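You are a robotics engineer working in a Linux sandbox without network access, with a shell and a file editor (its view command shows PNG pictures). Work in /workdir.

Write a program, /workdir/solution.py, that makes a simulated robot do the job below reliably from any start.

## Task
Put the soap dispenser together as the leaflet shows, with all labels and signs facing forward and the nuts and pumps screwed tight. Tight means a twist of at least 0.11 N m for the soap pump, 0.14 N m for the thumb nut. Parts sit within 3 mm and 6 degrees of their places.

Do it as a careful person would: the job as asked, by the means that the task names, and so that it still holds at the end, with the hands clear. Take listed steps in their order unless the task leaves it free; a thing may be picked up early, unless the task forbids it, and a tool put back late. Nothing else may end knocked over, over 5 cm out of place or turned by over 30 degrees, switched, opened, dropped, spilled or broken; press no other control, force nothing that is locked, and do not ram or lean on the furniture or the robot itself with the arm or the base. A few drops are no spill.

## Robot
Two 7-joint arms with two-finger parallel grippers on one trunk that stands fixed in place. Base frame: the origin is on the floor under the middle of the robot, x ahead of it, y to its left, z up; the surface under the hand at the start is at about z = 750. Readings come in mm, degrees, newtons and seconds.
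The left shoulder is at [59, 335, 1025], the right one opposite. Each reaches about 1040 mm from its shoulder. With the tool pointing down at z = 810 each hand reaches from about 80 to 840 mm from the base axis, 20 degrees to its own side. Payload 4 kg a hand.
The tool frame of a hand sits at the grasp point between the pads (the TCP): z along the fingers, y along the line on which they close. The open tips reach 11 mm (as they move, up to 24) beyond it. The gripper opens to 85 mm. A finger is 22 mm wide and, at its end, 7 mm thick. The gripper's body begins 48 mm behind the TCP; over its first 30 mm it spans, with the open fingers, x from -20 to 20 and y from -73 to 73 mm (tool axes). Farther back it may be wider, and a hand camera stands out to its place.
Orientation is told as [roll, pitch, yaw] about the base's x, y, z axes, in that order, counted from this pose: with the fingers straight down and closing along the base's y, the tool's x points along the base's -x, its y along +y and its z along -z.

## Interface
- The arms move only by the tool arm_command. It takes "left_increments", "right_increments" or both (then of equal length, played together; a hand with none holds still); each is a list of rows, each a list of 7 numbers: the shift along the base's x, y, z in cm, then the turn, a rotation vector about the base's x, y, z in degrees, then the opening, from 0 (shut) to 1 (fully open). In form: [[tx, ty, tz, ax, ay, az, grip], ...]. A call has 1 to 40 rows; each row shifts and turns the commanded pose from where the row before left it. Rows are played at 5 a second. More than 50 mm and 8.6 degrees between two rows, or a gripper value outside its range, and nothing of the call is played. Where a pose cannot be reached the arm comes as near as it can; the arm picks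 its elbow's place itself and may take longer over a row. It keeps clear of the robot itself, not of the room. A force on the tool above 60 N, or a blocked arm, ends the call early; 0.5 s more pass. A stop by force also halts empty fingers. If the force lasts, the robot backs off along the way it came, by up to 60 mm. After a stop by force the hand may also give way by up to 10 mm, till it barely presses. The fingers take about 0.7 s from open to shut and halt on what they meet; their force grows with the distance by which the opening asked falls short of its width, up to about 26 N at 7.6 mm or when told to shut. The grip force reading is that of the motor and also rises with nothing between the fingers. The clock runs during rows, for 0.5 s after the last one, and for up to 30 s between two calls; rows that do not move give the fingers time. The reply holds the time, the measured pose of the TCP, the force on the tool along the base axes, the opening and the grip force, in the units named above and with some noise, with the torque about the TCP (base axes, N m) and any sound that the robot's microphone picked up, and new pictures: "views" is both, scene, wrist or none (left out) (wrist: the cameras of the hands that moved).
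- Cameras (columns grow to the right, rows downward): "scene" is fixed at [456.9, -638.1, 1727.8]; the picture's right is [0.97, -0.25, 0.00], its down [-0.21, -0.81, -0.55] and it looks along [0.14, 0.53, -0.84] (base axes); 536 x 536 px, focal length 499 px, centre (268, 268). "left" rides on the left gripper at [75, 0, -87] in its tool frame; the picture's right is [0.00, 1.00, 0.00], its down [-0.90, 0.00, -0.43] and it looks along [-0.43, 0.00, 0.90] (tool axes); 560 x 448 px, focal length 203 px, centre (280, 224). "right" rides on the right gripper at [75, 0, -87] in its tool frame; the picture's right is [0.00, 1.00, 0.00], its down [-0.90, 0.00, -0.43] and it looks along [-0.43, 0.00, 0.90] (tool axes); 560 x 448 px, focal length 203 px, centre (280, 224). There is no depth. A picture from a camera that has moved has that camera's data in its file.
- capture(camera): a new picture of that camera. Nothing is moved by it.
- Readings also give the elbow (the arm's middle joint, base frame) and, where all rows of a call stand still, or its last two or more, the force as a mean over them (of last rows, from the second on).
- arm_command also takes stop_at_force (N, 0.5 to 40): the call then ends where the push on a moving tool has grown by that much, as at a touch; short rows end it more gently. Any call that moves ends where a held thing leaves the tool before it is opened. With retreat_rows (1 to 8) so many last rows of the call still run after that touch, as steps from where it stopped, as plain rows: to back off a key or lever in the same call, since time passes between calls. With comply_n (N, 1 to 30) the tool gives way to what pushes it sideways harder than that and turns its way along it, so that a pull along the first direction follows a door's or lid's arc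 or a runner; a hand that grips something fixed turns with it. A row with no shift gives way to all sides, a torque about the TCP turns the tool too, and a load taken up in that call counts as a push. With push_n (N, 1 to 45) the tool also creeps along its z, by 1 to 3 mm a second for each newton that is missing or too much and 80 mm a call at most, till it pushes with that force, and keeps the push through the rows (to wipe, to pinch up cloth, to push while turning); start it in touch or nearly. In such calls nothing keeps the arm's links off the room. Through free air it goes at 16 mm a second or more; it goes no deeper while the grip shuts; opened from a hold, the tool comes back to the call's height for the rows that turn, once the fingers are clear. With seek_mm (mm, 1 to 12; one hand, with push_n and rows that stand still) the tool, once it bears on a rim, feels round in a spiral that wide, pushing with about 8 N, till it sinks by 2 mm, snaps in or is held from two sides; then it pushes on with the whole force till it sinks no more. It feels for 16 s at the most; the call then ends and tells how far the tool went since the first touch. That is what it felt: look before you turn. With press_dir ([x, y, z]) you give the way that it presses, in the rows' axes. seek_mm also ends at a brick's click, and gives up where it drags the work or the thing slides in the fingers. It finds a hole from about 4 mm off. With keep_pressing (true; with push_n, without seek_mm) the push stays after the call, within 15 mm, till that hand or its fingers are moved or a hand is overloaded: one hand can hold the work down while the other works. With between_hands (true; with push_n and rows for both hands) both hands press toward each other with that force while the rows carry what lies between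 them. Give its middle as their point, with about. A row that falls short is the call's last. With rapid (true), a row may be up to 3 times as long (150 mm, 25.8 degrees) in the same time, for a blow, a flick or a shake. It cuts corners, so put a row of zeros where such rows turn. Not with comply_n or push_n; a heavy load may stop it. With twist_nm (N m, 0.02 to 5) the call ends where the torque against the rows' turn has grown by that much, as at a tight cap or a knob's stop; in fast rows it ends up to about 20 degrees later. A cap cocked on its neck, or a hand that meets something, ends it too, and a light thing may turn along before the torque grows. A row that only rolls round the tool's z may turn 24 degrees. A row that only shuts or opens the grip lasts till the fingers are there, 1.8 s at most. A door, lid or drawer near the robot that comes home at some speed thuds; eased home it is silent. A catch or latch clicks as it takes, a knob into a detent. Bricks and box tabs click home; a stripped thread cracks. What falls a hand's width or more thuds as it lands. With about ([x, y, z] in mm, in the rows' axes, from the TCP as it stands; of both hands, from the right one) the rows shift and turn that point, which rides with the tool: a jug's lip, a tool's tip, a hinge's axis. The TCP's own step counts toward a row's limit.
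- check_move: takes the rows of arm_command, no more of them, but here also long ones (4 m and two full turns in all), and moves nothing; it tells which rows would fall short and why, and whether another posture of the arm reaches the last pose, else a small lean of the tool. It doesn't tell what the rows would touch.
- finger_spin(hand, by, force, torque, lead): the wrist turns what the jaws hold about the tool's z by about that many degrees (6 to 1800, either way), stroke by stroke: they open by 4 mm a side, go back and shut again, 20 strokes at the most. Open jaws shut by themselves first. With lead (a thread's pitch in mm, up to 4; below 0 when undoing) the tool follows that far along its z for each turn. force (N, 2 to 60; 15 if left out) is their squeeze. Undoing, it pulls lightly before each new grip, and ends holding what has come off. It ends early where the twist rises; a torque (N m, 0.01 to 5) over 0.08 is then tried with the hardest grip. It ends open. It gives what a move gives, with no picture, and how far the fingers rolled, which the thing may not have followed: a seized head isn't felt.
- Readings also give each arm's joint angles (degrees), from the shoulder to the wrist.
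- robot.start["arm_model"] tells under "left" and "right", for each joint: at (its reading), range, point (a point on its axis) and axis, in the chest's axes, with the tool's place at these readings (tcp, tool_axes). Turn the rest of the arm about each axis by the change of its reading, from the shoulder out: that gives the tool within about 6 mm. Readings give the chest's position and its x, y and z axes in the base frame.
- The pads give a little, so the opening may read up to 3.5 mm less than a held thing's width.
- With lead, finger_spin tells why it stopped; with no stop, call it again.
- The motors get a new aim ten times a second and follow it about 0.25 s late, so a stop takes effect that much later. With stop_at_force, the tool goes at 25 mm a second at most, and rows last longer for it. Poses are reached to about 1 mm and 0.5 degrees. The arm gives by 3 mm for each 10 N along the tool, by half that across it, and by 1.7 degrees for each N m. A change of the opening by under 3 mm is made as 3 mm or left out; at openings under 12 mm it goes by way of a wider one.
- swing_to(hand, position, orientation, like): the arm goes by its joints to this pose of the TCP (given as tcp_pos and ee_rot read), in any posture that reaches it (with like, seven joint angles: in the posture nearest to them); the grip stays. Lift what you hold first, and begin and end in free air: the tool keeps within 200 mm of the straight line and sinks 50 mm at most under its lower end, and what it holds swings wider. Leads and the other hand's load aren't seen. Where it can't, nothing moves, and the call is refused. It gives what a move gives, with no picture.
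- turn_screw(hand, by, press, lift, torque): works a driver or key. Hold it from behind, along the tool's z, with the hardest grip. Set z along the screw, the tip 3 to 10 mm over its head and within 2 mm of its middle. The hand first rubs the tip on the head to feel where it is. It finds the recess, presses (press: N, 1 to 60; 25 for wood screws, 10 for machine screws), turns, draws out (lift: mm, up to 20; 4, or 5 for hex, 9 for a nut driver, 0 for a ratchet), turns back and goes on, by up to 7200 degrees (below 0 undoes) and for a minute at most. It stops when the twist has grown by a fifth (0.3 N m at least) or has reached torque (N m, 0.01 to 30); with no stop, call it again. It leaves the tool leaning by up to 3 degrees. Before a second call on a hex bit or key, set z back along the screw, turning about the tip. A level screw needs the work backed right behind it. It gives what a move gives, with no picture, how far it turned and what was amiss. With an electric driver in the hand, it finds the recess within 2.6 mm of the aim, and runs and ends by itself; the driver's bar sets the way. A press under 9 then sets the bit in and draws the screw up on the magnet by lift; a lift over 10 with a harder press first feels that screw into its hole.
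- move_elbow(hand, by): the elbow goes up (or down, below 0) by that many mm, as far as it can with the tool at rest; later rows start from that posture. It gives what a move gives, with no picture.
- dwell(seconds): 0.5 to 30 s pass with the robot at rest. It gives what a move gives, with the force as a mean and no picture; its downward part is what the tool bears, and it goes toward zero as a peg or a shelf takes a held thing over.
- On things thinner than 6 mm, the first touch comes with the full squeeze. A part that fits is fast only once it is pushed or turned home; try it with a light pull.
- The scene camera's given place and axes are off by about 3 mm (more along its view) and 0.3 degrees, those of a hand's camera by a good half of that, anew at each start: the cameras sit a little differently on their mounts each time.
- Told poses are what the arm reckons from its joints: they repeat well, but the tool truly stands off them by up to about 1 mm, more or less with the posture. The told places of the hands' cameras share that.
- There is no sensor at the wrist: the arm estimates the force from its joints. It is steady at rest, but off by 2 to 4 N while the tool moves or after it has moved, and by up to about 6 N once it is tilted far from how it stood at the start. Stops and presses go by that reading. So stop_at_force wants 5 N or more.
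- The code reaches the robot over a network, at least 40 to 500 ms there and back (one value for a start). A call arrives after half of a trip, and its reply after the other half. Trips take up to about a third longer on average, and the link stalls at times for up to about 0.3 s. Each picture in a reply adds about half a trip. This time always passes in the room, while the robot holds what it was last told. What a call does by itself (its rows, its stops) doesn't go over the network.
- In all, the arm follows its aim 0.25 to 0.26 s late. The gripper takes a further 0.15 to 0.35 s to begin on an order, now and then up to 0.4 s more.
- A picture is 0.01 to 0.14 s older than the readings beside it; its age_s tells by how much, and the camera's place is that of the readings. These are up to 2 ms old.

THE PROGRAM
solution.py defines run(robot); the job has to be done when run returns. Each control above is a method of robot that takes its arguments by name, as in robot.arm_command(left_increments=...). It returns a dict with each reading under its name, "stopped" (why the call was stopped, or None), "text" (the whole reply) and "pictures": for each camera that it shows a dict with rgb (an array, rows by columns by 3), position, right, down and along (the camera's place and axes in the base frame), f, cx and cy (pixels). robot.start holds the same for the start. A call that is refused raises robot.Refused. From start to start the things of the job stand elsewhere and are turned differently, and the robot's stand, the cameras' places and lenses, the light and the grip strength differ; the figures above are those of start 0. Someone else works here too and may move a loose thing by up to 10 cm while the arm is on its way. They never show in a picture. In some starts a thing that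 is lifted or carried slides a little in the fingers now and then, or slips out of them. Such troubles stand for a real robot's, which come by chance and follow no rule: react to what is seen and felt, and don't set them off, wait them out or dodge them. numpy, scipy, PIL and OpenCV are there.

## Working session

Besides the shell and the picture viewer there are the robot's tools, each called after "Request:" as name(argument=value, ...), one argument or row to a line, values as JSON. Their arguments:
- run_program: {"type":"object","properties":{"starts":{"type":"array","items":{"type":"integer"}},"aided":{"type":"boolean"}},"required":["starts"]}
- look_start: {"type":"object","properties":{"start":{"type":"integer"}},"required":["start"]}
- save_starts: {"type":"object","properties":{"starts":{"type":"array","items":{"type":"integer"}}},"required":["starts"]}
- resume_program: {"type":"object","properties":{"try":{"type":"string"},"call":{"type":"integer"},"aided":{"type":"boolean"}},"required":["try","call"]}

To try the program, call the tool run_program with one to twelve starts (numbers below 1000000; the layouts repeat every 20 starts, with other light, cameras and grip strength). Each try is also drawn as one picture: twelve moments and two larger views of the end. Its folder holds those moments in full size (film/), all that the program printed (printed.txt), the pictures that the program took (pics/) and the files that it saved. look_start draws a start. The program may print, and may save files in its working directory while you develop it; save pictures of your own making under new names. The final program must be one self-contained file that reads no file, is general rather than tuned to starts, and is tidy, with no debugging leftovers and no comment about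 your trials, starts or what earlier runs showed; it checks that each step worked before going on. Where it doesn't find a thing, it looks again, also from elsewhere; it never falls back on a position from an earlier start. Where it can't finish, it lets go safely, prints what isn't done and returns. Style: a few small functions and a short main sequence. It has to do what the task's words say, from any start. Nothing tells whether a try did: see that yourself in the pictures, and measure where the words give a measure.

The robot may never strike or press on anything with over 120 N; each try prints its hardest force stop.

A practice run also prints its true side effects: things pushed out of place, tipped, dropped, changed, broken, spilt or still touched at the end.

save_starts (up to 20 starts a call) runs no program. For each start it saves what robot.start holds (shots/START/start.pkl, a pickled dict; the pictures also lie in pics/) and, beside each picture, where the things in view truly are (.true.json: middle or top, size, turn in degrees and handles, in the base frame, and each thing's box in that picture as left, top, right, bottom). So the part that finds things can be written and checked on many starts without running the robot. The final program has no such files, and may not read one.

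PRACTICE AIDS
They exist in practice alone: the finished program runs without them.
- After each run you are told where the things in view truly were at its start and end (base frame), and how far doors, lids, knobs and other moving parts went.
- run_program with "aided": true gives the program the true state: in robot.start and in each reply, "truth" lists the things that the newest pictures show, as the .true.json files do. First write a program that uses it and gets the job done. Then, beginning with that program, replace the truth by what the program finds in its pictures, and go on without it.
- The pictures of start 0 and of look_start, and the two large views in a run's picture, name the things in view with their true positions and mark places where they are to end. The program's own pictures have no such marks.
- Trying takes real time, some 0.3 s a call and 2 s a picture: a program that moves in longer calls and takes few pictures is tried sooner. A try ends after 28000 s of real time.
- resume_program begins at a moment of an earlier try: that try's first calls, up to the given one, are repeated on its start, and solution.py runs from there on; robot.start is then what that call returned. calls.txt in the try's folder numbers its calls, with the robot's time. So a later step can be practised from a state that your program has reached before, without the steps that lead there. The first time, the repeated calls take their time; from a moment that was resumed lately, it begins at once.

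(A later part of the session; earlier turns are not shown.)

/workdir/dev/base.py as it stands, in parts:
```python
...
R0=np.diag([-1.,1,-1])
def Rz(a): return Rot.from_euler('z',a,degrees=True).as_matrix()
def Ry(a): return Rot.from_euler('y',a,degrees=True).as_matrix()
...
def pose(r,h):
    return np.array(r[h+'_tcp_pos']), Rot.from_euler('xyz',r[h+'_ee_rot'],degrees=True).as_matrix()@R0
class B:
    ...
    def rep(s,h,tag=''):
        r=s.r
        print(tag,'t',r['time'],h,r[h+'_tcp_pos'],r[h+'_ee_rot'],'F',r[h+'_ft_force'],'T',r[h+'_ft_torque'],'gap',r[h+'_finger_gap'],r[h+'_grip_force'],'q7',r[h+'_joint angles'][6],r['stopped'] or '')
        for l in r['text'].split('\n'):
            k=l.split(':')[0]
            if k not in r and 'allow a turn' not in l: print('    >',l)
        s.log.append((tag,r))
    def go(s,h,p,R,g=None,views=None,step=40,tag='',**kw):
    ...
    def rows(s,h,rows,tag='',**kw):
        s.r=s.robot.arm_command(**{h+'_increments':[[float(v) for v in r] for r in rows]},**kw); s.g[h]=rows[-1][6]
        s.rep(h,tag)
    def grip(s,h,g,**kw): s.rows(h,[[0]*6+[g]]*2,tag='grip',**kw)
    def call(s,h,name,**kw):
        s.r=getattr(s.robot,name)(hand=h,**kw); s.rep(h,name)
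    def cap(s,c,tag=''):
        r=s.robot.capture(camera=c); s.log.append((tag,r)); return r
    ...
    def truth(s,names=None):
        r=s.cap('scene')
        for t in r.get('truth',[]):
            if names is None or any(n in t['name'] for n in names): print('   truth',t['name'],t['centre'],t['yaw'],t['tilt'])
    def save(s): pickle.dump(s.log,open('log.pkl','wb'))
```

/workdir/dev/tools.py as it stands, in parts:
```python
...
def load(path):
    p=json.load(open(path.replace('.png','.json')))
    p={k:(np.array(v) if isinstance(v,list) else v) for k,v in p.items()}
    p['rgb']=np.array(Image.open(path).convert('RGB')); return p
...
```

View /workdir/tmp/a.png

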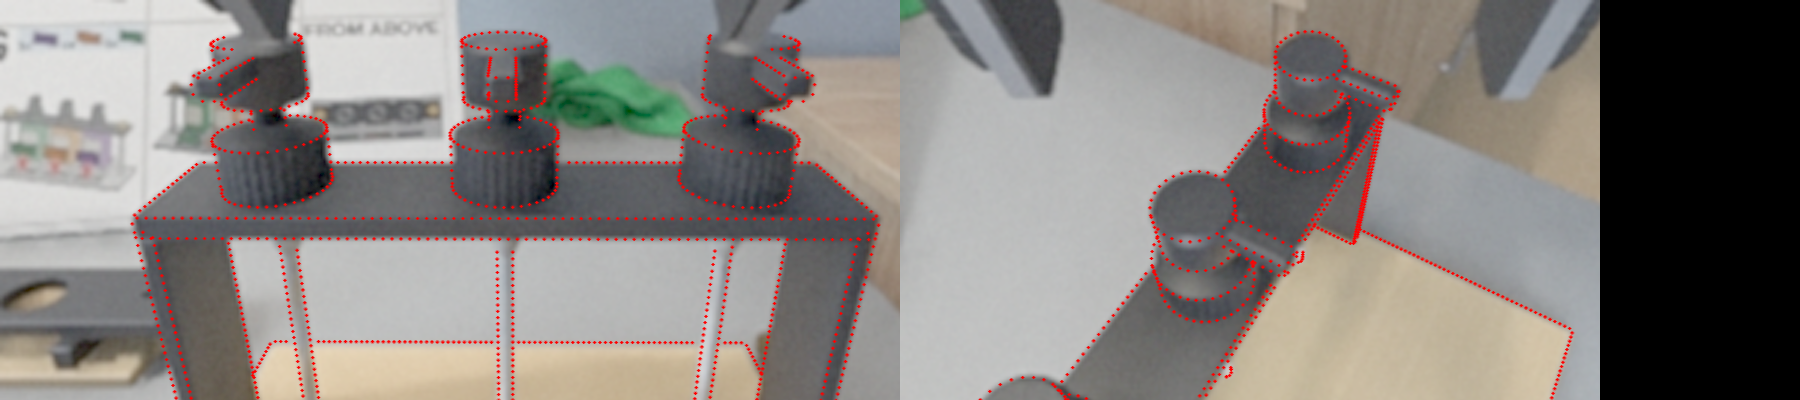

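```bash
cd /workdir; cat > dev/exp1.py <<'E'
S=np.array([540.15,-49.76,750.]); RS=Rz(-131)
st=lambda x,y,z: S+RS@np.array([x,y,z])
def tip(gap): return np.sqrt(57.5**2-(gap/2-5.7)**2)-33
Y=lambda a: Rz(a)@R0
Z=lambda z: np.array([0,0,z])
def down(b,h,d,f=8,tag='down',step=5):
    n=int(np.ceil(d/step)); b.rows(h,[[0,0,-d/n/10,0,0,0,b.g[h]]]*n,tag=tag,stop_at_force=f)
def at(b,h,p,R,tag=''):
    b.go(h,p,R,tag=tag); b.go(h,p,R,tag=tag)
E
cat dev/base.py dev/exp1.py - > solution.py <<'E'
def run(robot):
    b=B(robot)
    b.go('right',[450,-350,1100],R0)
    for (x,y,a),k in (((605.2,151.1,3),-70),((645,298,85),0),((665,220.1,93),70)):
        h='left'
        b.go(h,[x,y,1010],Y(a),g=.8)
        at(b,h,[x,y,852],Y(a))
        b.grip(h,0)
        b.go(h,[x,y,1010],Y(a),views='wrist',tag='held')
        b.call2=robot.dwell(seconds=.5); print(b.call2['left_ft_force'])
        b.go(h,st(k,16,260),Y(49),views='wrist',tag='over')
        at(b,h,st(k,16,130),Y(49))
        down(b,h,30)
        b.grip(h,.8)
        b.go(h,st(k,16,260),Y(49),views='wrist',tag='done')
    b.go('left',[450,330,1100],R0)
    h='right'
    b.go(h,[680,-95,950],Y(-90),g=.75)
    at(b,h,[720.5,-95,766+tip(44)],Y(-90))
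    b.grip(h,0)
    b.go(h,[700,-95,940],Y(-90),views='wrist',tag='held')
    b.go(h,st(0,16,190),Y(-131),views='wrist',tag='over')
    at(b,h,st(0,16,145+tip(44)),Y(-131))
    down(b,h,36)
    b.cap('right')
    b.grip(h,.7)
    b.go(h,st(0,16,260),Y(-131),views='wrist',tag='done')
    b.truth(['refill','plate','stand'])
    b.go(h,[575.3,-324,1000],Y(-90),g=.5)
    at(b,h,[575.3,-324,760+tip(22)],Y(-90))
    b.grip(h,0)
    b.go(h,[575.3,-324,1000],Y(-90),views='wrist',tag='held')
    b.go(h,st(125,16,220),Y(-90),views='wrist',tag='over')
    at(b,h,st(125,16,140+tip(22)),Y(-90))
    down(b,h,18,f=6,step=3)
    b.cap('right')
    b.truth(['nut'])
    b.save()
E
```

```text
(no output)
```

Request:
run_program(
  starts=[0],
  aided=true,
)

```text
start 0: the program ran to its end; ended at 104 s after 62 calls; force stops 0; side effects: soap base is still touched; picture: runs/006_start0/film.png
truly, at the start (base frame, mm): dispenser stand middle [540.0, -50.0, 817.0], turned -131.0 degrees; shampoo refill middle [605.0, 151.0, 825.0], turned -177.0 degrees; shampoo sign middle [530.0, 220.0, 772.0], turned -90.0 degrees; conditioner refill middle [645.0, 298.0, 825.0], turned -95.0 degrees; conditioner sign middle [530.0, 148.0, 772.0], turned -90.0 degrees; body wash refill middle [665.0, 220.0, 825.0], turned -87.0 degrees; body wash sign middle [530.0, 292.0, 772.0], turned -90.0 degrees; lock plate middle [720.0, -95.0, 774.0], turned -90.0 degrees; soap pump middle [640.0, -319.0, 842.0], turned -90.0 degrees; soap pump middle [640.0, -389.0, 842.0], turned -90.0 degrees; soap pump middle [639.0, -459.0, 842.0], turned -90.0 degrees; thumb nut middle [700.0, -515.0, 761.0], turned 26.0 degrees; thumb nut middle [575.0, -324.0, 765.0], turned 157.0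 degrees; refill board middle [605.0, 220.0, 758.0], turned -90.0 degrees; pump board middle [608.0, -389.0, 809.0], turned -90.0 degrees
truly, at the end (base frame, mm): dispenser stand middle [540.0, -50.0, 817.0], turned -131.0 degrees; shampoo refill middle [597.0, -7.0, 829.0], turned -131.0 degrees; conditioner refill middle [552.0, -60.0, 829.0], turned -131.0 degrees; body wash refill middle [506.0, -113.0, 829.0], turned -131.0 degrees; lock plate middle [552.0, -59.0, 872.0], turned -131.0 degrees; soap pump middle [718.0, -320.0, 842.0], turned -69.0 degrees; soap pump middle [703.0, -384.0, 842.0], turned -99.0 degrees; soap pump middle [693.0, -454.0, 842.0], turned -100.0 degrees; thumb nut middle [700.0, -515.0, 761.0], turned 26.0 degrees; thumb nut middle [649.0, -310.0, 765.0], turned 148.0 degrees; plate rest middle [720.0, -95.0, 760.0], turned -90.0 degrees; pump board middle [673.0, -380.0, 809.0], turned -100.0 degrees; refill board middle [605.0, 220.0, 758.0], turned -90.0 degrees; dispenser leaflet middle [920.0, -139.0, 883.0], turned -82.0 degrees
ight [552.4, -60.8, 916.9] [0.2, 0.2, -131.0] F [0.0, 0.8, 0.0] T [-0.14, -0.03, -0.04] gap 44.0 25.6 q7 4.6 
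 t 82.4 right [552.3, -60.0, 916.8] [-0.3, -0.1, -131.1] F [0.2, 1.0, 0.9] T [-0.12, 0.03, 0.0] gap 44.0 25.5 q7 4.9 
down t 84.9 right [552.4, -59.2, 889.1] [-0.1, 0.1, -131.1] F [-0.6, 0.4, 1.9] T [-0.25, 0.02, -0.07] gap 44.0 25.7 q7 4.0 stopped in row 8 (right hand): the force on the tool changed by as much as was asked; the commanded pose now lies on the row's line, as far along as the tool got
grip t 86.4 right [552.0, -59.8, 888.8] [-0.1, 0.1, -131.1] F [-0.2, 0.9, 1.1] T [-0.19, 0.06, -0.05] gap 60.0 0.0 q7 4.0 
done t 88.0 right [552.7, -60.2, 1010.9] [-0.1, 0.0, -131.1] F [0.3, 1.6, -0.2] T [-0.29, 0.0, -0.05] gap 60.0 0.1 q7 7.9 
   truth dispenser stand [540.0, -50.0, 817.0] -131.0 0
   truth shampoo refill [597.0, -7.0, 829.0] -131.0 0
   truth conditioner refill [552.0, -60.0, 829.0] -131.0 0
   truth body wash refill [506.0, -113.0, 829.0] -131.0 0
   truth lock plate [552.0, -59.0, 872.0] -131.0 0
   truth plate rest [720.0, -95.0, 760.0] -90.0 0
   truth refill board [605.0, 220.0, 758.0] -90.0 0
 t 90.5 right [575.0, -324.7, 998.8] [-0.1, 0.1, -90.0] F [0.8, 2.5, 1.4] T [-0.45, 0.09, -0.13] gap 43.2 0.2 q7 71.2 
 t 92.5 right [574.9, -323.1, 783.8] [0.2, -0.2, -90.1] F [0.0, 1.6, 1.3] T [-0.33, 0.04, -0.01] gap 43.2 0.1 q7 61.5 
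 t 93.5 right [575.6, -324.6, 785.1] [0.1, -0.1, -90.1] F [-0.9, 1.4, 1.1] T [-0.29, -0.13, -0.03] gap 43.2 0.1 q7 61.7 
grip t 95.2 right [575.7, -324.6, 785.1] [0.2, -0.2, -89.8] F [-0.8, 1.4, 0.4] T [-0.24, -0.13, -0.02] gap 0.0 21.2 q7 62.0 
held t 97.3 right [574.1, -323.6, 1000.3] [-0.2, 0.0, -89.8] F [0.2, 0.9, 0.4] T [-0.31, 0.03, -0.15] gap 0.0 21.0 q7 71.0 
over t 99.3 right [470.3, -154.3, 969.0] [0.0, 0.2, -90.3] F [-0.2, 1.3, 4.1] T [-0.23, 0.01, -0.06] gap 0.0 20.7 q7 47.1 
 t 100.6 right [470.3, -154.5, 914.4] [0.0, -0.2, -89.8] F [0.0, 1.2, 2.3] T [-0.26, -0.05, -0.08] gap 0.0 21.2 q7 43.6 
 t 101.6 right [470.4, -154.4, 914.7] [0.0, -0.2, -89.8] F [-0.1, 1.3, 2.3] T [-0.27, -0.05, -0.08] gap 0.0 21.1 q7 43.7 
down t 103.1 right [470.9, -154.7, 908.5] [0.0, -0.2, -89.9] F [-1.6, 1.6, 2.0] T [-0.37, -0.18, -0.06] gap 0.0 21.1 q7 43.4 stopped in row 5 (right hand): the force on the tool changed by as much as was asked; the commanded pose now lies on the row's line, as far along as the tool got
   truth thumb nut [700.0, -515.0, 761.0] 26.0 86
   truth thumb nut [649.0, -310.0, 765.0] 148.0 0
```

```bash
cd /workdir; cut -c1-150 runs/006_start0/printed.txt | sed -n '3,13p;20,23p;30,46p'; python3 -c "
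from PIL import Image
im=Image.open('runs/006_start0/film.png'); print(im.size)"
```

```text
 t 4.8 left [605.2, 151.4, 852.3] [0.0, 0.1, 3.0] F [-0.4, 0.2, 1.3] T [-0.04, 0.0, -0.09] gap 68.5 0.1 q7 143.2 
 t 5.8 left [605.3, 151.2, 852.9] [0.0, 0.0, 3.0] F [-0.5, 0.2, 1.2] T [-0.04, 0.0, -0.09] gap 68.5 0.2 q7 143.2 
grip t 7.7 left [605.3, 151.3, 852.2] [0.0, 0.0, 3.0] F [0.3, 0.2, 1.4] T [-0.07, 0.11, -0.05] gap 48.0 25.6 q7 143.2 
held t 9.3 left [605.1, 150.5, 1010.0] [-0.1, -0.2, 3.0] F [-1.0, 0.2, 1.3] T [0.0, -0.05, -0.1] gap 48.0 25.5 q7 147.0 
[-0.9, 0.1, 1.2]
over t 12.7 left [597.6, -7.9, 1009.9] [-0.2, -0.2, 48.9] F [0.0, 0.3, -0.6] T [-0.14, -0.04, -0.02] gap 48.0 25.6 q7 93.3 
 t 14.3 left [599.1, -6.9, 879.6] [0.2, 0.1, 48.8] F [-1.2, 0.7, 0.7] T [-0.12, -0.2, 0.03] gap 48.0 26.1 q7 91.0 
 t 15.3 left [597.6, -7.7, 880.6] [0.2, 0.0, 49.3] F [-0.9, 0.6, 0.0] T [-0.09, -0.13, -0.03] gap 48.0 25.5 q7 90.4 
down t 17.4 left [597.7, -7.6, 856.4] [0.3, 0.0, 49.3] F [-0.1, 0.4, 2.0] T [-0.09, 0.07, -0.03] gap 48.0 25.5 q7 90.0 stopped in row 6 (left hand): t
grip t 19.0 left [597.7, -7.6, 856.4] [0.3, 0.0, 49.3] F [0.0, 0.2, 1.5] T [-0.12, 0.07, -0.04] gap 68.0 0.2 q7 90.0 
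done t 21.4 left [597.9, -7.7, 1009.1] [-0.1, 0.2, 48.8] F [-0.5, -0.7, 1.1] T [0.03, 0.05, -0.08] gap 68.0 0.0 q7 93.5 
over t 35.0 left [551.8, -60.0, 1009.5] [0.0, 0.0, 48.6] F [0.5, 0.8, 0.8] T [-0.14, 0.01, -0.09] gap 48.0 25.5 q7 86.3 
 t 36.7 left [552.6, -60.0, 879.8] [-0.1, -0.3, 49.1] F [-0.3, 1.7, -0.2] T [-0.3, -0.02, -0.03] gap 48.0 26.4 q7 83.0 
 t 37.7 left [551.7, -60.8, 879.5] [0.1, 0.4, 49.1] F [-0.5, 1.2, 0.6] T [-0.15, 0.01, -0.02] gap 48.0 25.8 q7 83.3 
down t 39.8 left [551.7, -60.2, 856.0] [0.1, 0.4, 49.1] F [-0.6, 1.0, 2.1] T [-0.13, 0.0, -0.06] gap 48.0 25.1 q7 82.9 stopped in row 6 (left hand): t
held t 52.1 left [664.7, 220.4, 1010.7] [0.0, 0.1, 92.8] F [-0.5, 0.0, -0.5] T [-0.02, -0.05, -0.09] gap 48.0 25.8 q7 72.4 
[-0.6, 0.0, -0.5]
over t 56.2 left [506.3, -113.2, 1008.9] [-0.2, -0.1, 49.4] F [-0.1, 0.6, -0.3] T [-0.14, 0.02, -0.05] gap 48.0 25.7 q7 78.9 
 t 58.6 left [506.9, -112.8, 881.3] [0.3, 0.1, 49.0] F [-1.1, 0.4, 0.6] T [-0.06, -0.07, -0.03] gap 48.0 26.1 q7 76.8 
 t 59.6 left [506.1, -113.9, 879.7] [-0.2, -0.1, 48.9] F [-0.9, 0.1, 0.1] T [-0.05, 0.01, -0.02] gap 48.0 25.3 q7 76.4 
down t 61.7 left [505.7, -113.4, 856.0] [-0.2, -0.2, 49.0] F [-0.3, 0.5, 1.6] T [-0.02, 0.0, -0.15] gap 48.0 25.8 q7 75.9 stopped in row 6 (left hand)
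grip t 63.3 left [505.7, -113.4, 856.0] [-0.2, -0.2, 49.0] F [-0.3, 0.0, 1.3] T [-0.07, 0.0, -0.16] gap 68.0 0.1 q7 75.9 
done t 65.1 left [506.6, -113.0, 1010.1] [-0.1, 0.0, 49.0] F [-1.2, -0.4, 1.5] T [0.13, -0.12, -0.01] gap 68.0 0.1 q7 79.4 
 t 68.5 left [450.5, 329.9, 1099.8] [0.3, 0.1, 0.0] F [-0.2, 1.5, 0.7] T [-0.21, -0.06, 0.03] gap 68.0 0.0 q7 172.4 
 t 71.9 right [679.5, -95.1, 949.5] [0.0, 0.0, -90.0] F [-1.4, 0.0, 1.6] T [-0.17, -0.23, -0.08] gap 64.0 0.1 q7 58.5 
 t 73.7 right [721.0, -95.4, 788.1] [0.0, 0.0, -89.9] F [-1.0, 0.9, 2.6] T [-0.29, -0.14, -0.08] gap 64.5 0.1 q7 59.7 
 t 74.7 right [720.2, -95.1, 788.9] [0.1, 0.0, -90.0] F [-0.5, 0.7, 2.5] T [-0.26, -0.1, -0.09] gap 64.5 0.1 q7 59.4 
grip t 76.6 right [720.3, -94.8, 789.0] [0.1, 0.0, -90.0] F [-0.3, 1.1, 2.6] T [-0.27, -0.06, -0.04] gap 44.0 25.8 q7 59.5 
held t 78.2 right [699.9, -95.3, 939.9] [0.1, 0.0, -89.9] F [0.0, 1.1, 0.7] T [-0.23, -0.01, -0.1] gap 44.0 25.6 q7 61.9 
over t 80.3 right [552.4, -60.3, 940.1] [-0.3, -0.1, -131.1] F [-0.8, 2.8, 1.9] T [-0.48, -0.16, -0.07] gap 44.0 25.5 q7 5.5 
 t 81.4 right [552.4, -60.8, 916.9] [0.2, 0.2, -131.0] F [0.0, 0.8, 0.0] T [-0.14, -0.03, -0.04] gap 44.0 25.6 q7 4.6 
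 t 82.4 right [552.3, -60.0, 916.8] [-0.3, -0.1, -131.1] F [0.2, 1.0, 0.9] T [-0.12, 0.03, 0.0] gap 44.0 25.5 q7 4.9 
(1280, 1000)
```

View /workdir/runs/006_start0/film.png

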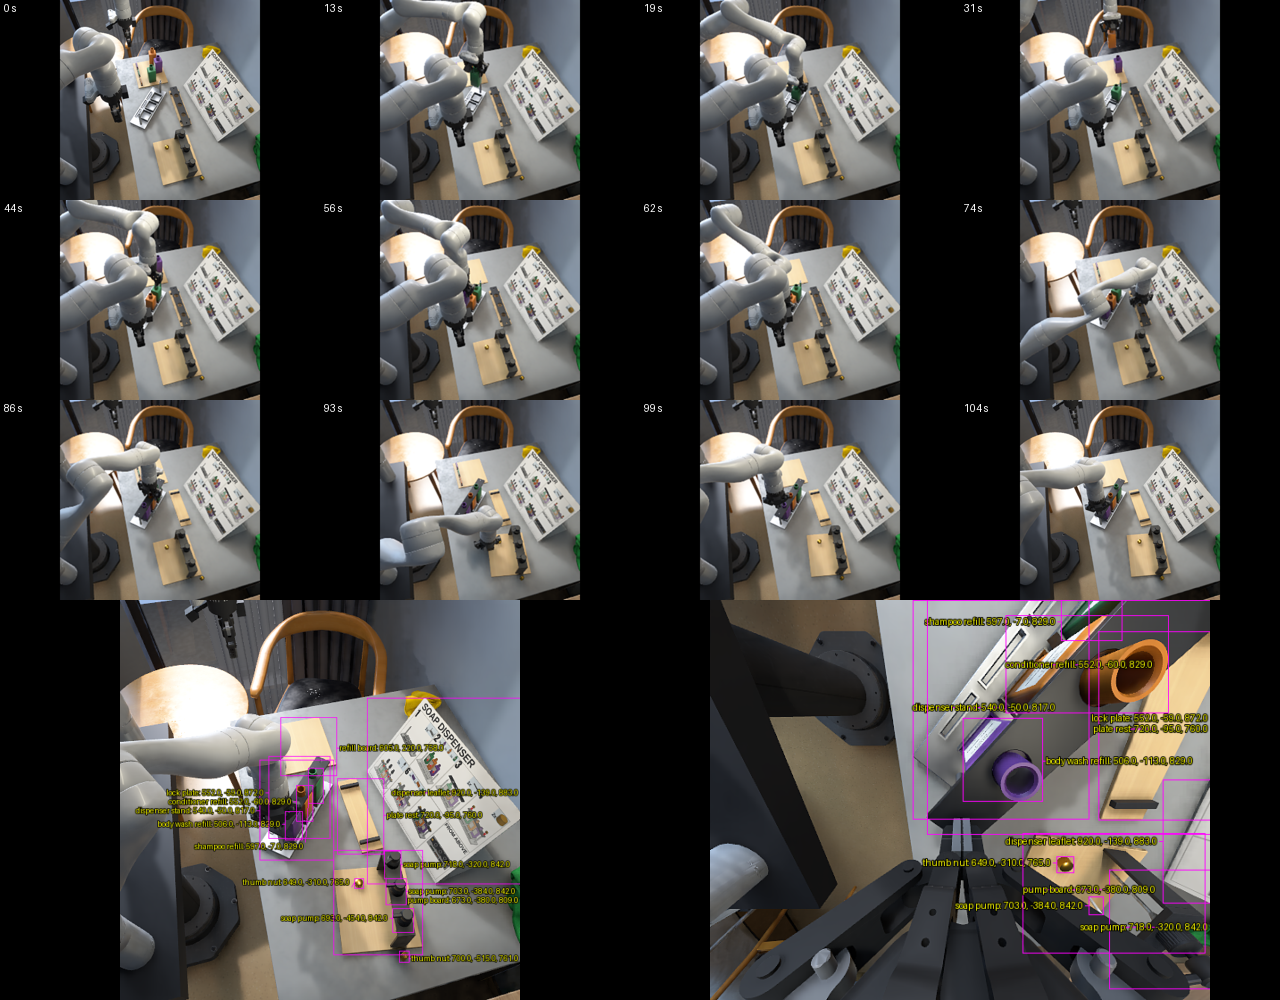

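```bash
cd /workdir; sed -n '48,56p' runs/006_start0/calls.txt; cat dev/base.py dev/exp1.py - > solution.py <<'E'
def run(robot):
    b=B(robot); h='right'; b.g[h]=.5
    b.truth(['pump','nut'])
    for z in (950,900,850):
        b.go(h,[555,-324,z],Y(0)); b.truth(['pump board','nut'])
    b.save()
E
```

```text
48 85.0 s capture
49 86.4 s arm_command
50 88.0 s arm_command
51 88.2 s capture
52 90.5 s arm_command
53 92.5 s arm_command
54 93.5 s arm_command
55 95.2 s arm_command
56 97.3 s arm_command
```

Request:
resume_program(
  try="runs/006_start0",
  call=52,
  aided=true,
)

```text
start 0: the program ran to its end; ended at 97 s after 7 calls; force stops 0; side effects: none; picture: runs/007_start0/film.png
truly, at the start (base frame, mm): dispenser stand middle [540.0, -50.0, 817.0], turned -131.0 degrees; shampoo refill middle [605.0, 151.0, 825.0], turned -177.0 degrees; shampoo sign middle [530.0, 220.0, 772.0], turned -90.0 degrees; conditioner refill middle [645.0, 298.0, 825.0], turned -95.0 degrees; conditioner sign middle [530.0, 148.0, 772.0], turned -90.0 degrees; body wash refill middle [665.0, 220.0, 825.0], turned -87.0 degrees; body wash sign middle [530.0, 292.0, 772.0], turned -90.0 degrees; lock plate middle [720.0, -95.0, 774.0], turned -90.0 degrees; soap pump middle [640.0, -319.0, 842.0], turned -90.0 degrees; soap pump middle [640.0, -389.0, 842.0], turned -90.0 degrees; soap pump middle [639.0, -459.0, 842.0], turned -90.0 degrees; thumb nut middle [700.0, -515.0, 761.0], turned 26.0 degrees; thumb nut middle [575.0, -324.0, 765.0], turned 157.0 degrees; refill board middle [605.0, 220.0, 758.0], turned -90.0 degrees; pump board middle [608.0, -389.0, 809.0], turned -90.0 degrees
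truly, at the end (base frame, mm): dispenser stand middle [540.0, -50.0, 817.0], turned -131.0 degrees; shampoo refill middle [597.0, -7.0, 829.0], turned -131.0 degrees; shampoo sign middle [530.0, 220.0, 772.0], turned -90.0 degrees; conditioner refill middle [552.0, -60.0, 829.0], turned -131.0 degrees; conditioner sign middle [530.0, 148.0, 772.0], turned -90.0 degrees; body wash refill middle [506.0, -113.0, 829.0], turned -131.0 degrees; body wash sign middle [530.0, 292.0, 772.0], turned -90.0 degrees; lock plate middle [552.0, -59.0, 872.0], turned -131.0 degrees; soap pump middle [640.0, -319.0, 842.0], turned -90.0 degrees; soap pump middle [640.0, -389.0, 842.0], turned -90.0 degrees; soap pump middle [639.0, -459.0, 842.0], turned -90.0 degrees; thumb nut middle [700.0, -515.0, 761.0], turned 26.0 degrees; thumb nut middle [575.0, -324.0, 765.0], turned 157.0 degrees; pump board middle [608.0, -389.0, 809.0], turned -90.0 degrees; plate rest middle [720.0, -95.0, 760.0], turned -90.0 degrees; refill board middle [605.0, 220.0, 758.0], turned -90.0 degrees
   truth soap pump [640.0, -319.0, 842.0] -90.0 0
   truth soap pump [640.0, -389.0, 842.0] -90.0 0
   truth soap pump [639.0, -459.0, 842.0] -90.0 0
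   truth thumb nut [700.0, -515.0, 761.0] 26.0 86
   truth thumb nut [575.0, -324.0, 765.0] 157.0 0
   truth pump board [608.0, -389.0, 809.0] -90.0 0
 t 94.0 right [555.2, -323.3, 949.7] [0.3, -0.4, 0.1] F [-0.7, 2.0, 0.6] T [-0.35, -0.1, -0.06] gap 43.2 0.0 q7 146.7 
   truth thumb nut [700.0, -515.0, 761.0] 26.0 86
   truth thumb nut [575.0, -324.0, 765.0] 157.0 0
   truth pump board [608.0, -389.0, 809.0] -90.0 0
 t 95.4 right [554.8, -322.9, 900.1] [-0.1, 0.1, 0.0] F [0.0, 2.4, 1.6] T [-0.44, 0.09, -0.09] gap 43.2 0.0 q7 144.1 
   truth thumb nut [700.0, -515.0, 761.0] 26.0 86
   truth thumb nut [575.0, -324.0, 765.0] 157.0 0
   truth pump board [608.0, -389.0, 809.0] -90.0 0
 t 96.7 right [555.4, -324.5, 849.7] [-0.1, 0.1, 0.0] F [-1.5, 1.9, 0.4] T [-0.34, -0.12, -0.08] gap 43.2 0.0 q7 141.0 
   truth thumb nut [700.0, -515.0, 761.0] 26.0 86
   truth thumb nut [575.0, -324.0, 765.0] 157.0 0
   truth pump board [608.0, -389.0, 809.0] -90.0 0
```

```bash
cd /workdir; cat dev/base.py dev/exp1.py - > solution.py <<'E'
def run(robot):
    b=B(robot); h='right'; b.g[h]=.5
    R=Ry(-25)@R0
    p=np.array([575.3,-324,768])-R[:,2]*(tip(22)-4)
    b.go(h,p-R[:,2]*150,R); at(b,h,p,R); b.grip(h,0,views='wrist')
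    b.go(h,p-R[:,2]*60,R,views='wrist',tag='held')
    q=p+[-125,0,-8]
    b.go(h,q+Z(50),R); at(b,h,q+Z(5),R); down(b,h,8,f=5,step=2); b.grip(h,.5)
    b.go(h,q+Z(50),R); b.truth(['nut','pump board'])
    b.go(h,[450.3,-324,850],Y(-90),views='wrist');at(b,h,[450.3,-324,752.5+tip(22)],Y(-90)); b.grip(h,0)
    b.go(h,[450.3,-324,960],Y(-90),views='wrist',tag='held')
    b.go(h,st(125,16,220),Y(-131),views='wrist',tag='over')
    at(b,h,st(125,16,142+tip(22)),Y(-131))
    down(b,h,18,f=6,step=3)
    b.cap('right')
    b.truth(['nut','stand'])
    b.call(h,'finger_spin',by=720,lead=1.0,torque=.2)
    b.truth(['nut','stand'])
    b.call(h,'finger_spin',by=1800,lead=1.0,torque=.2)
    b.truth(['nut','stand'])
    b.save()
E
```

```text
(no output)
```

Request:
resume_program(
  try="runs/006_start0",
  call=52,
  aided=true,
)

```text
start 0: the program ran to its end; ended at 233 s after 27 calls; force stops 0; side effects: none; picture: runs/008_start0/film.png
truly, at the start (base frame, mm): dispenser stand middle [540.0, -50.0, 817.0], turned -131.0 degrees; shampoo refill middle [605.0, 151.0, 825.0], turned -177.0 degrees; shampoo sign middle [530.0, 220.0, 772.0], turned -90.0 degrees; conditioner refill middle [645.0, 298.0, 825.0], turned -95.0 degrees; conditioner sign middle [530.0, 148.0, 772.0], turned -90.0 degrees; body wash refill middle [665.0, 220.0, 825.0], turned -87.0 degrees; body wash sign middle [530.0, 292.0, 772.0], turned -90.0 degrees; lock plate middle [720.0, -95.0, 774.0], turned -90.0 degrees; soap pump middle [640.0, -319.0, 842.0], turned -90.0 degrees; soap pump middle [640.0, -389.0, 842.0], turned -90.0 degrees; soap pump middle [639.0, -459.0, 842.0], turned -90.0 degrees; thumb nut middle [700.0, -515.0, 761.0], turned 26.0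 degrees; thumb nut middle [575.0, -324.0, 765.0], turned 157.0 degrees; refill board middle [605.0, 220.0, 758.0], turned -90.0 degrees; pump board middle [608.0, -389.0, 809.0], turned -90.0 degrees
truly, at the end (base frame, mm): dispenser stand middle [540.0, -50.0, 817.0], turned -131.0 degrees; shampoo refill middle [597.0, -7.0, 829.0], turned -131.0 degrees; shampoo sign middle [530.0, 220.0, 772.0], turned -90.0 degrees; conditioner refill middle [552.0, -60.0, 829.0], turned -131.0 degrees; conditioner sign middle [530.0, 148.0, 772.0], turned -90.0 degrees; body wash refill middle [506.0, -113.0, 829.0], turned -131.0 degrees; body wash sign middle [530.0, 292.0, 772.0], turned -90.0 degrees; lock plate middle [552.0, -59.0, 872.0], turned -131.0 degrees; soap pump middle [640.0, -319.0, 842.0], turned -90.0 degrees; soap pump middle [640.0, -389.0, 842.0], turned -90.0 degrees; soap pump middle [639.0, -459.0, 842.0], turned -90.0 degrees; thumb nut middle [700.0, -515.0, 761.0], turned 26.0 degrees; thumb nut middle [470.0, -154.0, 886.0], turned 60.0 degrees; plate rest middle [720.0, -95.0, 760.0], turned -90.0 degrees; pump board middle [608.0, -389.0, 809.0], turned -90.0 degrees; refill board middle [605.0, 220.0, 758.0], turned -90.0 degrees
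 as much as was asked; the commanded pose now lies on the row's line, as far along as the tool got
grip t 106.4 right [442.1, -324.5, 778.9] [0.1, -24.9, 0.0] F [-1.7, 2.2, 1.5] T [-0.16, -0.17, -0.17] gap 42.5 0.0 q7 58.0 
 t 107.6 right [441.2, -323.4, 829.0] [-0.6, -25.3, 0.3] F [-2.0, 0.9, 1.4] T [-0.08, -0.18, -0.1] gap 42.5 0.1 q7 68.3 
   truth thumb nut [700.0, -515.0, 761.0] 26.0 86
   truth thumb nut [450.0, -324.0, 757.0] 156.0 0
   truth pump board [608.0, -389.0, 809.0] -90.0 0
 t 111.4 right [451.3, -323.7, 849.6] [0.2, 0.3, -90.5] F [-0.3, 2.0, -0.6] T [-0.37, 0.12, -0.06] gap 42.5 0.0 q7 54.7 
 t 112.6 right [449.5, -323.6, 776.6] [0.0, -0.1, -89.9] F [-0.6, 2.4, 0.8] T [-0.4, -0.01, -0.13] gap 42.5 0.1 q7 47.2 
 t 113.6 right [451.5, -324.2, 776.8] [0.1, -0.1, -89.9] F [-0.7, 2.5, 0.8] T [-0.49, -0.06, -0.07] gap 42.5 0.0 q7 47.3 
grip t 115.2 right [451.4, -324.1, 776.8] [0.0, -0.1, -89.9] F [-0.8, 2.2, 1.4] T [-0.47, -0.1, -0.06] gap 21.5 25.7 q7 47.3 
held t 117.2 right [449.8, -324.1, 959.9] [0.0, 0.0, -89.9] F [0.5, 1.1, 0.2] T [-0.26, 0.08, 0.15] gap 21.5 26.1 q7 64.7 
over t 119.2 right [470.0, -154.3, 969.9] [-0.1, 0.0, -130.9] F [-1.2, 0.8, 0.7] T [-0.27, -0.17, -0.14] gap 21.5 25.8 q7 7.0 
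 t 120.6 right [470.7, -154.5, 915.8] [-0.1, 0.0, -131.3] F [-0.2, 1.1, 0.9] T [-0.19, -0.11, -0.09] gap 21.5 25.2 q7 4.1 
 t 121.6 right [470.6, -154.4, 916.8] [0.0, 0.0, -130.8] F [-0.1, 1.4, 1.2] T [-0.27, -0.04, -0.12] gap 21.5 25.8 q7 4.6 
down t 123.1 right [471.2, -154.8, 911.2] [0.2, 0.1, -130.8] F [-0.7, 1.4, 2.3] T [-0.28, -0.03, -0.13] gap 21.5 26.2 q7 4.3 stopped in row 4 (right hand): the force on the tool changed by as much as was asked; the commanded pose now lies on the row's line, as far along as the tool got
   truth dispenser stand [540.0, -50.0, 817.0] -131.0 0
   truth thumb nut [700.0, -515.0, 761.0] 26.0 86
   truth thumb nut [471.0, -154.0, 892.0] 114.0 0
finger_spin t 173.6 right [469.7, -154.7, 909.0] [0.0, 0.0, 49.1] F [-1.5, 1.4, 1.8] T [-0.32, -0.27, -0.15] gap 32.5 0.0 q7 -131.2 
   truth dispenser stand [540.0, -50.0, 817.0] -131.0 0
   truth thumb nut [700.0, -515.0, 761.0] 26.0 86
   truth thumb nut [470.0, -154.0, 888.0] 119.0 0
finger_spin t 233.3 right [470.1, -154.7, 906.8] [0.6, -0.4, -10.8] F [0.1, 1.6, 1.8] T [-0.4, 0.13, -0.14] gap 32.5 0.1 q7 -175.4 
   truth dispenser stand [540.0, -50.0, 817.0] -131.0 0
   truth thumb nut [700.0, -515.0, 761.0] 26.0 86
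   truth thumb nut [470.0, -154.0, 886.0] 60.0 0
```

```bash
cd /workdir; cut -c1-250 runs/008_start0/printed.txt | sed -n '3,22p'
```

```text
 t 96.7 right [567.5, -324.9, 787.0] [0.0, -25.3, 0.1] F [-1.5, 1.6, 0.4] T [-0.11, -0.13, -0.18] gap 43.2 0.2 q7 85.8 
grip t 98.3 right [567.7, -324.9, 787.2] [0.0, -25.4, 0.1] F [-1.6, 1.0, 3.6] T [-0.04, -0.15, -0.14] gap 22.0 25.8 q7 85.6 
held t 99.5 right [540.2, -324.1, 839.7] [0.1, -24.9, -0.1] F [-1.2, 1.7, 2.1] T [-0.18, 0.01, -0.2] gap 22.0 25.4 q7 101.6 
 t 101.0 right [442.1, -323.9, 828.8] [0.1, -24.9, 0.0] F [-0.3, 1.3, 1.7] T [-0.09, 0.07, -0.13] gap 22.0 25.9 q7 69.8 
 t 102.2 right [441.6, -324.0, 783.4] [0.1, -24.9, 0.0] F [-2.0, 2.1, 1.3] T [-0.22, -0.16, -0.14] gap 22.0 25.7 q7 58.6 
 t 103.2 right [441.8, -324.2, 783.7] [0.1, -24.9, 0.0] F [-1.9, 2.1, 1.4] T [-0.22, -0.16, -0.14] gap 22.0 26.0 q7 58.7 
down t 104.8 right [442.1, -324.5, 778.9] [0.1, -24.9, 0.0] F [-1.9, 2.1, 1.8] T [-0.16, -0.16, -0.17] gap 22.0 25.6 q7 58.0 stopped in row 4 (right hand): the force on the tool changed by as much as was asked; the commanded pose now lies on the row'
grip t 106.4 right [442.1, -324.5, 778.9] [0.1, -24.9, 0.0] F [-1.7, 2.2, 1.5] T [-0.16, -0.17, -0.17] gap 42.5 0.0 q7 58.0 
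 t 107.6 right [441.2, -323.4, 829.0] [-0.6, -25.3, 0.3] F [-2.0, 0.9, 1.4] T [-0.08, -0.18, -0.1] gap 42.5 0.1 q7 68.3 
   truth thumb nut [700.0, -515.0, 761.0] 26.0 86
   truth thumb nut [450.0, -324.0, 757.0] 156.0 0
   truth pump board [608.0, -389.0, 809.0] -90.0 0
 t 111.4 right [451.3, -323.7, 849.6] [0.2, 0.3, -90.5] F [-0.3, 2.0, -0.6] T [-0.37, 0.12, -0.06] gap 42.5 0.0 q7 54.7 
 t 112.6 right [449.5, -323.6, 776.6] [0.0, -0.1, -89.9] F [-0.6, 2.4, 0.8] T [-0.4, -0.01, -0.13] gap 42.5 0.1 q7 47.2 
 t 113.6 right [451.5, -324.2, 776.8] [0.1, -0.1, -89.9] F [-0.7, 2.5, 0.8] T [-0.49, -0.06, -0.07] gap 42.5 0.0 q7 47.3 
grip t 115.2 right [451.4, -324.1, 776.8] [0.0, -0.1, -89.9] F [-0.8, 2.2, 1.4] T [-0.47, -0.1, -0.06] gap 21.5 25.7 q7 47.3 
held t 117.2 right [449.8, -324.1, 959.9] [0.0, 0.0, -89.9] F [0.5, 1.1, 0.2] T [-0.26, 0.08, 0.15] gap 21.5 26.1 q7 64.7 
over t 119.2 right [470.0, -154.3, 969.9] [-0.1, 0.0, -130.9] F [-1.2, 0.8, 0.7] T [-0.27, -0.17, -0.14] gap 21.5 25.8 q7 7.0 
 t 120.6 right [470.7, -154.5, 915.8] [-0.1, 0.0, -131.3] F [-0.2, 1.1, 0.9] T [-0.19, -0.11, -0.09] gap 21.5 25.2 q7 4.1 
 t 121.6 right [470.6, -154.4, 916.8] [0.0, 0.0, -130.8] F [-0.1, 1.4, 1.2] T [-0.27, -0.04, -0.12] gap 21.5 25.8 q7 4.6 
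```

```bash
cd /workdir; python3 - <<'E'
import pickle
L=pickle.load(open('runs/008_start0/log.pkl','rb'))
for t,r in L:
    if t=='finger_spin' or t=='down': print(t,[l for l in r['text'].split('\n') if not l.startswith(('left','right_','chest'))], r['stopped'])
E
sed -i "s/if k not in r and 'allow a turn' not in l/if not l.startswith(('left_','right_','chest','time','stopped')) and 'allow a turn' not in l/; s/r\['stopped'\] or ''/(r['stopped'] or '')[:90]/" dev/base.py; tail -8 runs/008_start0/calls.txt
```

```text
down ['time: 104.8', "right joints allow a turn about the tool's z of: [260.0, -170.0]", "stopped in row 4 (right hand): the force on the tool changed by as much as was asked; the commanded pose now lies on the row's line, as far along as the tool got"] stopped in row 4 (right hand): the force on the tool changed by as much as was asked; the commanded pose now lies on the row's line, as far along as the tool got
down ['time: 123.1', "right joints allow a turn about the tool's z of: [260.0, -210.0]", "stopped in row 4 (right hand): the force on the tool changed by as much as was asked; the commanded pose now lies on the row's line, as far along as the tool got"] stopped in row 4 (right hand): the force on the tool changed by as much as was asked; the commanded pose now lies on the row's line, as far along as the tool got
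finger_spin ['time: 173.6', 'fingers rolled: 720.0', 'strokes: 5'] None
finger_spin ['time: 233.3', 'fingers rolled: 780.0', 'strokes: 5'] None
72 121.6 s arm_command
73 123.1 s arm_command
74 123.2 s capture
75 123.3 s capture
76 173.6 s finger_spin
77 173.7 s capture
78 233.3 s finger_spin
79 233.4 s capture
```

```bash
cd /workdir; cat dev/base.py dev/exp1.py - > solution.py <<'E'
import time
def run(robot):
    b=B(robot); h='right'; b.g[h]=.38
    for k in range(3):
        t=time.time()
        b.call(h,'finger_spin',by=1800,lead=1.0,torque=.2); print(time.time()-t)
        b.truth(['nut'])
        if 'tight' in b.r['text'] or b.r['stopped']: break
    b.call(h,'finger_spin',by=90,lead=1.0,torque=.2)
    b.truth(['nut'])
    b.go(h,st(125,16,260),Y(-90),views='wrist',tag='done')
    # pump 1
    P=[648.2,-319.5,870+tip(32)]
    b.go(h,[620,-319.5,1000],Y(0),g=.7); at(b,h,P,Y(0)); b.grip(h,0,views='wrist')
    b.go(h,P+Z(135),Y(0),views='wrist',tag='held')
    b.go(h,st(70,16,290),Y(-41),views='wrist',tag='over')
    at(b,h,st(70,16,145+98+8+26),Y(-41)); b.cap('right')
    down(b,h,125,f=6,step=5)
    b.cap('right'); b.truth(['soap pump','stand'])
    b.save()
E
```

```text
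(no output)
```

Request:
resume_program(
  try="runs/008_start0",
  call=78,
  aided=true,
)

```text
start 0: the program ran to its end; ended at 363 s after 19 calls; force stops 0; side effects: soap pump0 is still touched; picture: runs/009_start0/film.png
truly, at the start (base frame, mm): dispenser stand middle [540.0, -50.0, 817.0], turned -131.0 degrees; shampoo refill middle [605.0, 151.0, 825.0], turned -177.0 degrees; shampoo sign middle [530.0, 220.0, 772.0], turned -90.0 degrees; conditioner refill middle [645.0, 298.0, 825.0], turned -95.0 degrees; conditioner sign middle [530.0, 148.0, 772.0], turned -90.0 degrees; body wash refill middle [665.0, 220.0, 825.0], turned -87.0 degrees; body wash sign middle [530.0, 292.0, 772.0], turned -90.0 degrees; lock plate middle [720.0, -95.0, 774.0], turned -90.0 degrees; soap pump middle [640.0, -319.0, 842.0], turned -90.0 degrees; soap pump middle [640.0, -389.0, 842.0], turned -90.0 degrees; soap pump middle [639.0, -459.0, 842.0], turned -90.0 degrees; thumb nut middle [700.0, -515.0, 761.0], turned 26.0 degrees; thumb nut middle [575.0, -324.0, 765.0], turned 157.0 degrees; refill board middle [605.0, 220.0, 758.0], turned -90.0 degrees; pump board middle [608.0, -389.0, 809.0], turned -90.0 degrees
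truly, at the end (base frame, mm): dispenser stand middle [540.0, -50.0, 817.0], turned -131.0 degrees; shampoo refill middle [597.0, -7.0, 829.0], turned -131.0 degrees; shampoo sign middle [530.0, 220.0, 772.0], turned -90.0 degrees; conditioner refill middle [552.0, -60.0, 829.0], turned -131.0 degrees; conditioner sign middle [530.0, 148.0, 772.0], turned -90.0 degrees; body wash refill middle [506.0, -113.0, 829.0], turned -131.0 degrees; body wash sign middle [530.0, 292.0, 772.0], turned -90.0 degrees; lock plate middle [552.0, -59.0, 872.0], turned -131.0 degrees; soap pump middle [545.0, -181.0, 857.0], turned -117.0 degrees; soap pump middle [640.0, -389.0, 842.0], turned -90.0 degrees; soap pump middle [639.0, -459.0, 842.0], turned -90.0 degrees; thumb nut middle [700.0, -515.0, 761.0], turned 26.0 degrees; thumb nut middle [469.0, -154.0, 883.0], turned -124.0 degrees; plate rest middle [720.0, -95.0, 760.0], turned -90.0 degrees; pump board middle [608.0, -389.0, 809.0], turned -90.0 degrees; dispenser leaflet middle [920.0, -139.0, 883.0], turned -82.0 degrees
27.974382400512695
   truth thumb nut [700.0, -515.0, 761.0] 26.0 86
   truth thumb nut [469.0, -154.0, 883.0] -123.0 0
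finger_spin t 342.0 right [469.9, -153.8, 904.5] [-0.5, -0.5, 68.5] F [-0.6, 1.1, 0.8] T [-0.25, -0.07, -0.12] gap 32.8 0.1 q7 -116.5 
    > fingers rolled: 90.0
    > strokes: 3
   truth thumb nut [700.0, -515.0, 761.0] 26.0 86
   truth thumb nut [469.0, -154.0, 883.0] -124.0 0
done t 346.1 right [469.4, -154.2, 973.8] [-0.1, -0.6, -35.6] F [-1.1, 1.9, 1.5] T [-0.37, -0.08, -0.15] gap 32.8 0.1 q7 -175.4 
    > right hand out of reach, approached as far as the arm can: row 16 (row 16: joint 6, 7 at its end (1 is at the shoulder); short by 4.0 mm and 6.0 degrees)
 t 348.2 right [620.1, -321.3, 1000.6] [0.2, 0.2, -0.1] F [-1.7, 1.3, 1.6] T [-0.27, -0.2, -0.16] gap 59.5 0.1 q7 -144.4 
 t 349.6 right [648.0, -319.3, 893.1] [0.0, -0.2, -0.2] F [-1.0, 2.5, 1.4] T [-0.47, -0.02, -0.19] gap 59.5 0.1 q7 -142.7 
 t 350.6 right [648.3, -318.5, 894.1] [0.0, -0.2, -0.1] F [0.0, 2.9, 1.1] T [-0.54, 0.11, -0.21] gap 59.5 0.1 q7 -142.8 
grip t 352.2 right [648.5, -318.7, 893.8] [0.1, 0.1, -0.1] F [-1.0, 2.2, 1.3] T [-0.34, -0.03, -0.22] gap 32.0 25.9 q7 -143.0 
held t 353.8 right [647.3, -319.8, 1028.8] [-0.1, 0.0, 0.4] F [-0.9, 1.4, 0.2] T [-0.26, -0.02, -0.2] gap 32.0 25.5 q7 -150.6 
over t 355.7 right [556.7, -187.3, 1034.9] [-0.1, -0.3, -26.1] F [-1.2, 0.9, 0.6] T [-0.23, -0.12, -0.12] gap 32.0 26.0 q7 -175.3 
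    > right hand out of reach, approached as far as the arm can: row 5 (row 5: joint 6, 7 at its end (1 is at the shoulder); short by 18.0 mm and 3.0 degrees)
 t 356.5 right [554.7, -187.0, 1035.0] [0.3, -0.3, -26.4] F [0.3, 0.3, 0.4] T [-0.11, 0.12, -0.11] gap 32.0 25.7 q7 -175.2 
    > right hand out of reach, approached as far as the arm can: row 1 (row 1: joint 6, 7 at its end (1 is at the shoulder); short by 28.0 mm and 5.0 degrees)
 t 357.3 right [552.9, -185.1, 1033.9] [0.1, -0.3, -26.4] F [0.0, 0.2, 1.4] T [-0.15, 0.01, -0.14] gap 32.0 25.6 q7 -175.2 
    > right hand out of reach, approached as far as the arm can: row 1 (row 1: joint 6, 7 at its end (1 is at the shoulder); short by 27.0 mm and 5.0 degrees)
down t 363.1 right [552.7, -184.8, 908.5] [0.3, -0.3, -26.8] F [-0.8, 0.7, 1.5] T [-0.21, -0.1, -0.25] gap 32.0 25.5 q7 -171.9 
   truth dispenser stand [540.0, -50.0, 817.0] -131.0 0
   truth soap pump [545.0, -181.0, 857.0] -117.0 1
   truth soap pump [640.0, -389.0, 842.0] -90.0 0
   truth soap pump [639.0, -459.0, 842.0] -90.0 0
```

```bash
cd /workdir; cut -c1-250 runs/009_start0/printed.txt | head -24;  tail -4 runs/009_start0/calls.txt
```

```text
finger_spin t 304.8 right [469.4, -154.6, 904.9] [0.3, -0.9, -11.3] F [-0.5, 2.3, 0.4] T [-0.34, -0.12, -0.12] gap 32.5 0.0 q7 -175.6 
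    > fingers rolled: 900.0
    > strokes: 6
96.73800849914551
   truth thumb nut [700.0, -515.0, 761.0] 26.0 86
   truth thumb nut [469.0, -154.0, 883.0] -119.0 0
finger_spin t 325.3 right [469.0, -154.4, 904.7] [-0.5, 0.7, 159.1] F [-1.8, 0.8, 0.3] T [-0.27, -0.25, -0.21] gap 32.8 0.1 q7 -33.1 the twist at the wrist rose to the torque asked for
    > fingers rolled: 2.0
    > strokes: 2
27.974382400512695
   truth thumb nut [700.0, -515.0, 761.0] 26.0 86
   truth thumb nut [469.0, -154.0, 883.0] -123.0 0
finger_spin t 342.0 right [469.9, -153.8, 904.5] [-0.5, -0.5, 68.5] F [-0.6, 1.1, 0.8] T [-0.25, -0.07, -0.12] gap 32.8 0.1 q7 -116.5 
    > fingers rolled: 90.0
    > strokes: 3
   truth thumb nut [700.0, -515.0, 761.0] 26.0 86
   truth thumb nut [469.0, -154.0, 883.0] -124.0 0
done t 346.1 right [469.4, -154.2, 973.8] [-0.1, -0.6, -35.6] F [-1.1, 1.9, 1.5] T [-0.37, -0.08, -0.15] gap 32.8 0.1 q7 -175.4 
    > right hand out of reach, approached as far as the arm can: row 16 (row 16: joint 6, 7 at its end (1 is at the shoulder); short by 4.0 mm and 6.0 degrees)
 t 348.2 right [620.1, -321.3, 1000.6] [0.2, 0.2, -0.1] F [-1.7, 1.3, 1.6] T [-0.27, -0.2, -0.16] gap 59.5 0.1 q7 -144.4 
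 t 349.6 right [648.0, -319.3, 893.1] [0.0, -0.2, -0.2] F [-1.0, 2.5, 1.4] T [-0.47, -0.02, -0.19] gap 59.5 0.1 q7 -142.7 
 t 350.6 right [648.3, -318.5, 894.1] [0.0, -0.2, -0.1] F [0.0, 2.9, 1.1] T [-0.54, 0.11, -0.21] gap 59.5 0.1 q7 -142.8 
grip t 352.2 right [648.5, -318.7, 893.8] [0.1, 0.1, -0.1] F [-1.0, 2.2, 1.3] T [-0.34, -0.03, -0.22] gap 32.0 25.9 q7 -143.0 
held t 353.8 right [647.3, -319.8, 1028.8] [-0.1, 0.0, 0.4] F [-0.9, 1.4, 0.2] T [-0.26, -0.02, -0.2] gap 32.0 25.5 q7 -150.6 
94 357.4 s capture
95 363.1 s arm_command
96 363.2 s capture
97 363.3 s capture
```

```bash
cd /workdir; grep -n "353.8" runs/009_start0/calls.txt; cat dev/base.py dev/exp1.py - > solution.py <<'E'
def tr(b,name,near):
    r=b.cap('right')
    for t in r['truth']:
        if name in t['name'] and np.linalg.norm(np.array(t['centre'][:2])-near[:2])<30: print('   truth',t['centre'],t['yaw'],t['tilt'])
def run(robot):
    b=B(robot); h='right'; b.g[h]=0
    b.rows(h,[[0,0,0,0,0,22,0]]*15)
    C=st(70,16,0)
    b.go(h,C+Z(290),Y(0),views='wrist',tag='over')
    at(b,h,C+Z(147+98+8+26),Y(0)); b.cap('right')
    down(b,h,125,f=6,step=5)
    tr(b,'soap pump',C)
    for s in range(6):
        for k in range(3):
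            b.rows(h,[[0,0,-.0167,0,0,-20,0]]*3,tag='turn',twist_nm=.12)
            if b.r['stopped']: break
        tr(b,'soap pump',C)
        if b.r['stopped']: break
        b.grip(h,.55)
        p,R=pose(b.r,h)
        b.rows(h,[[0,0,2.5,0,0,0,.55]]*2+[[0,0,0,0,0,22.5,.55]]*8+[[0,0,0,0,0,0,.55]])
        at(b,h,[C[0],C[1],p[2]],Rz(180)@R)
        b.grip(h,0)
    b.save()
E
```

```text
90:90 353.8 s arm_command
```

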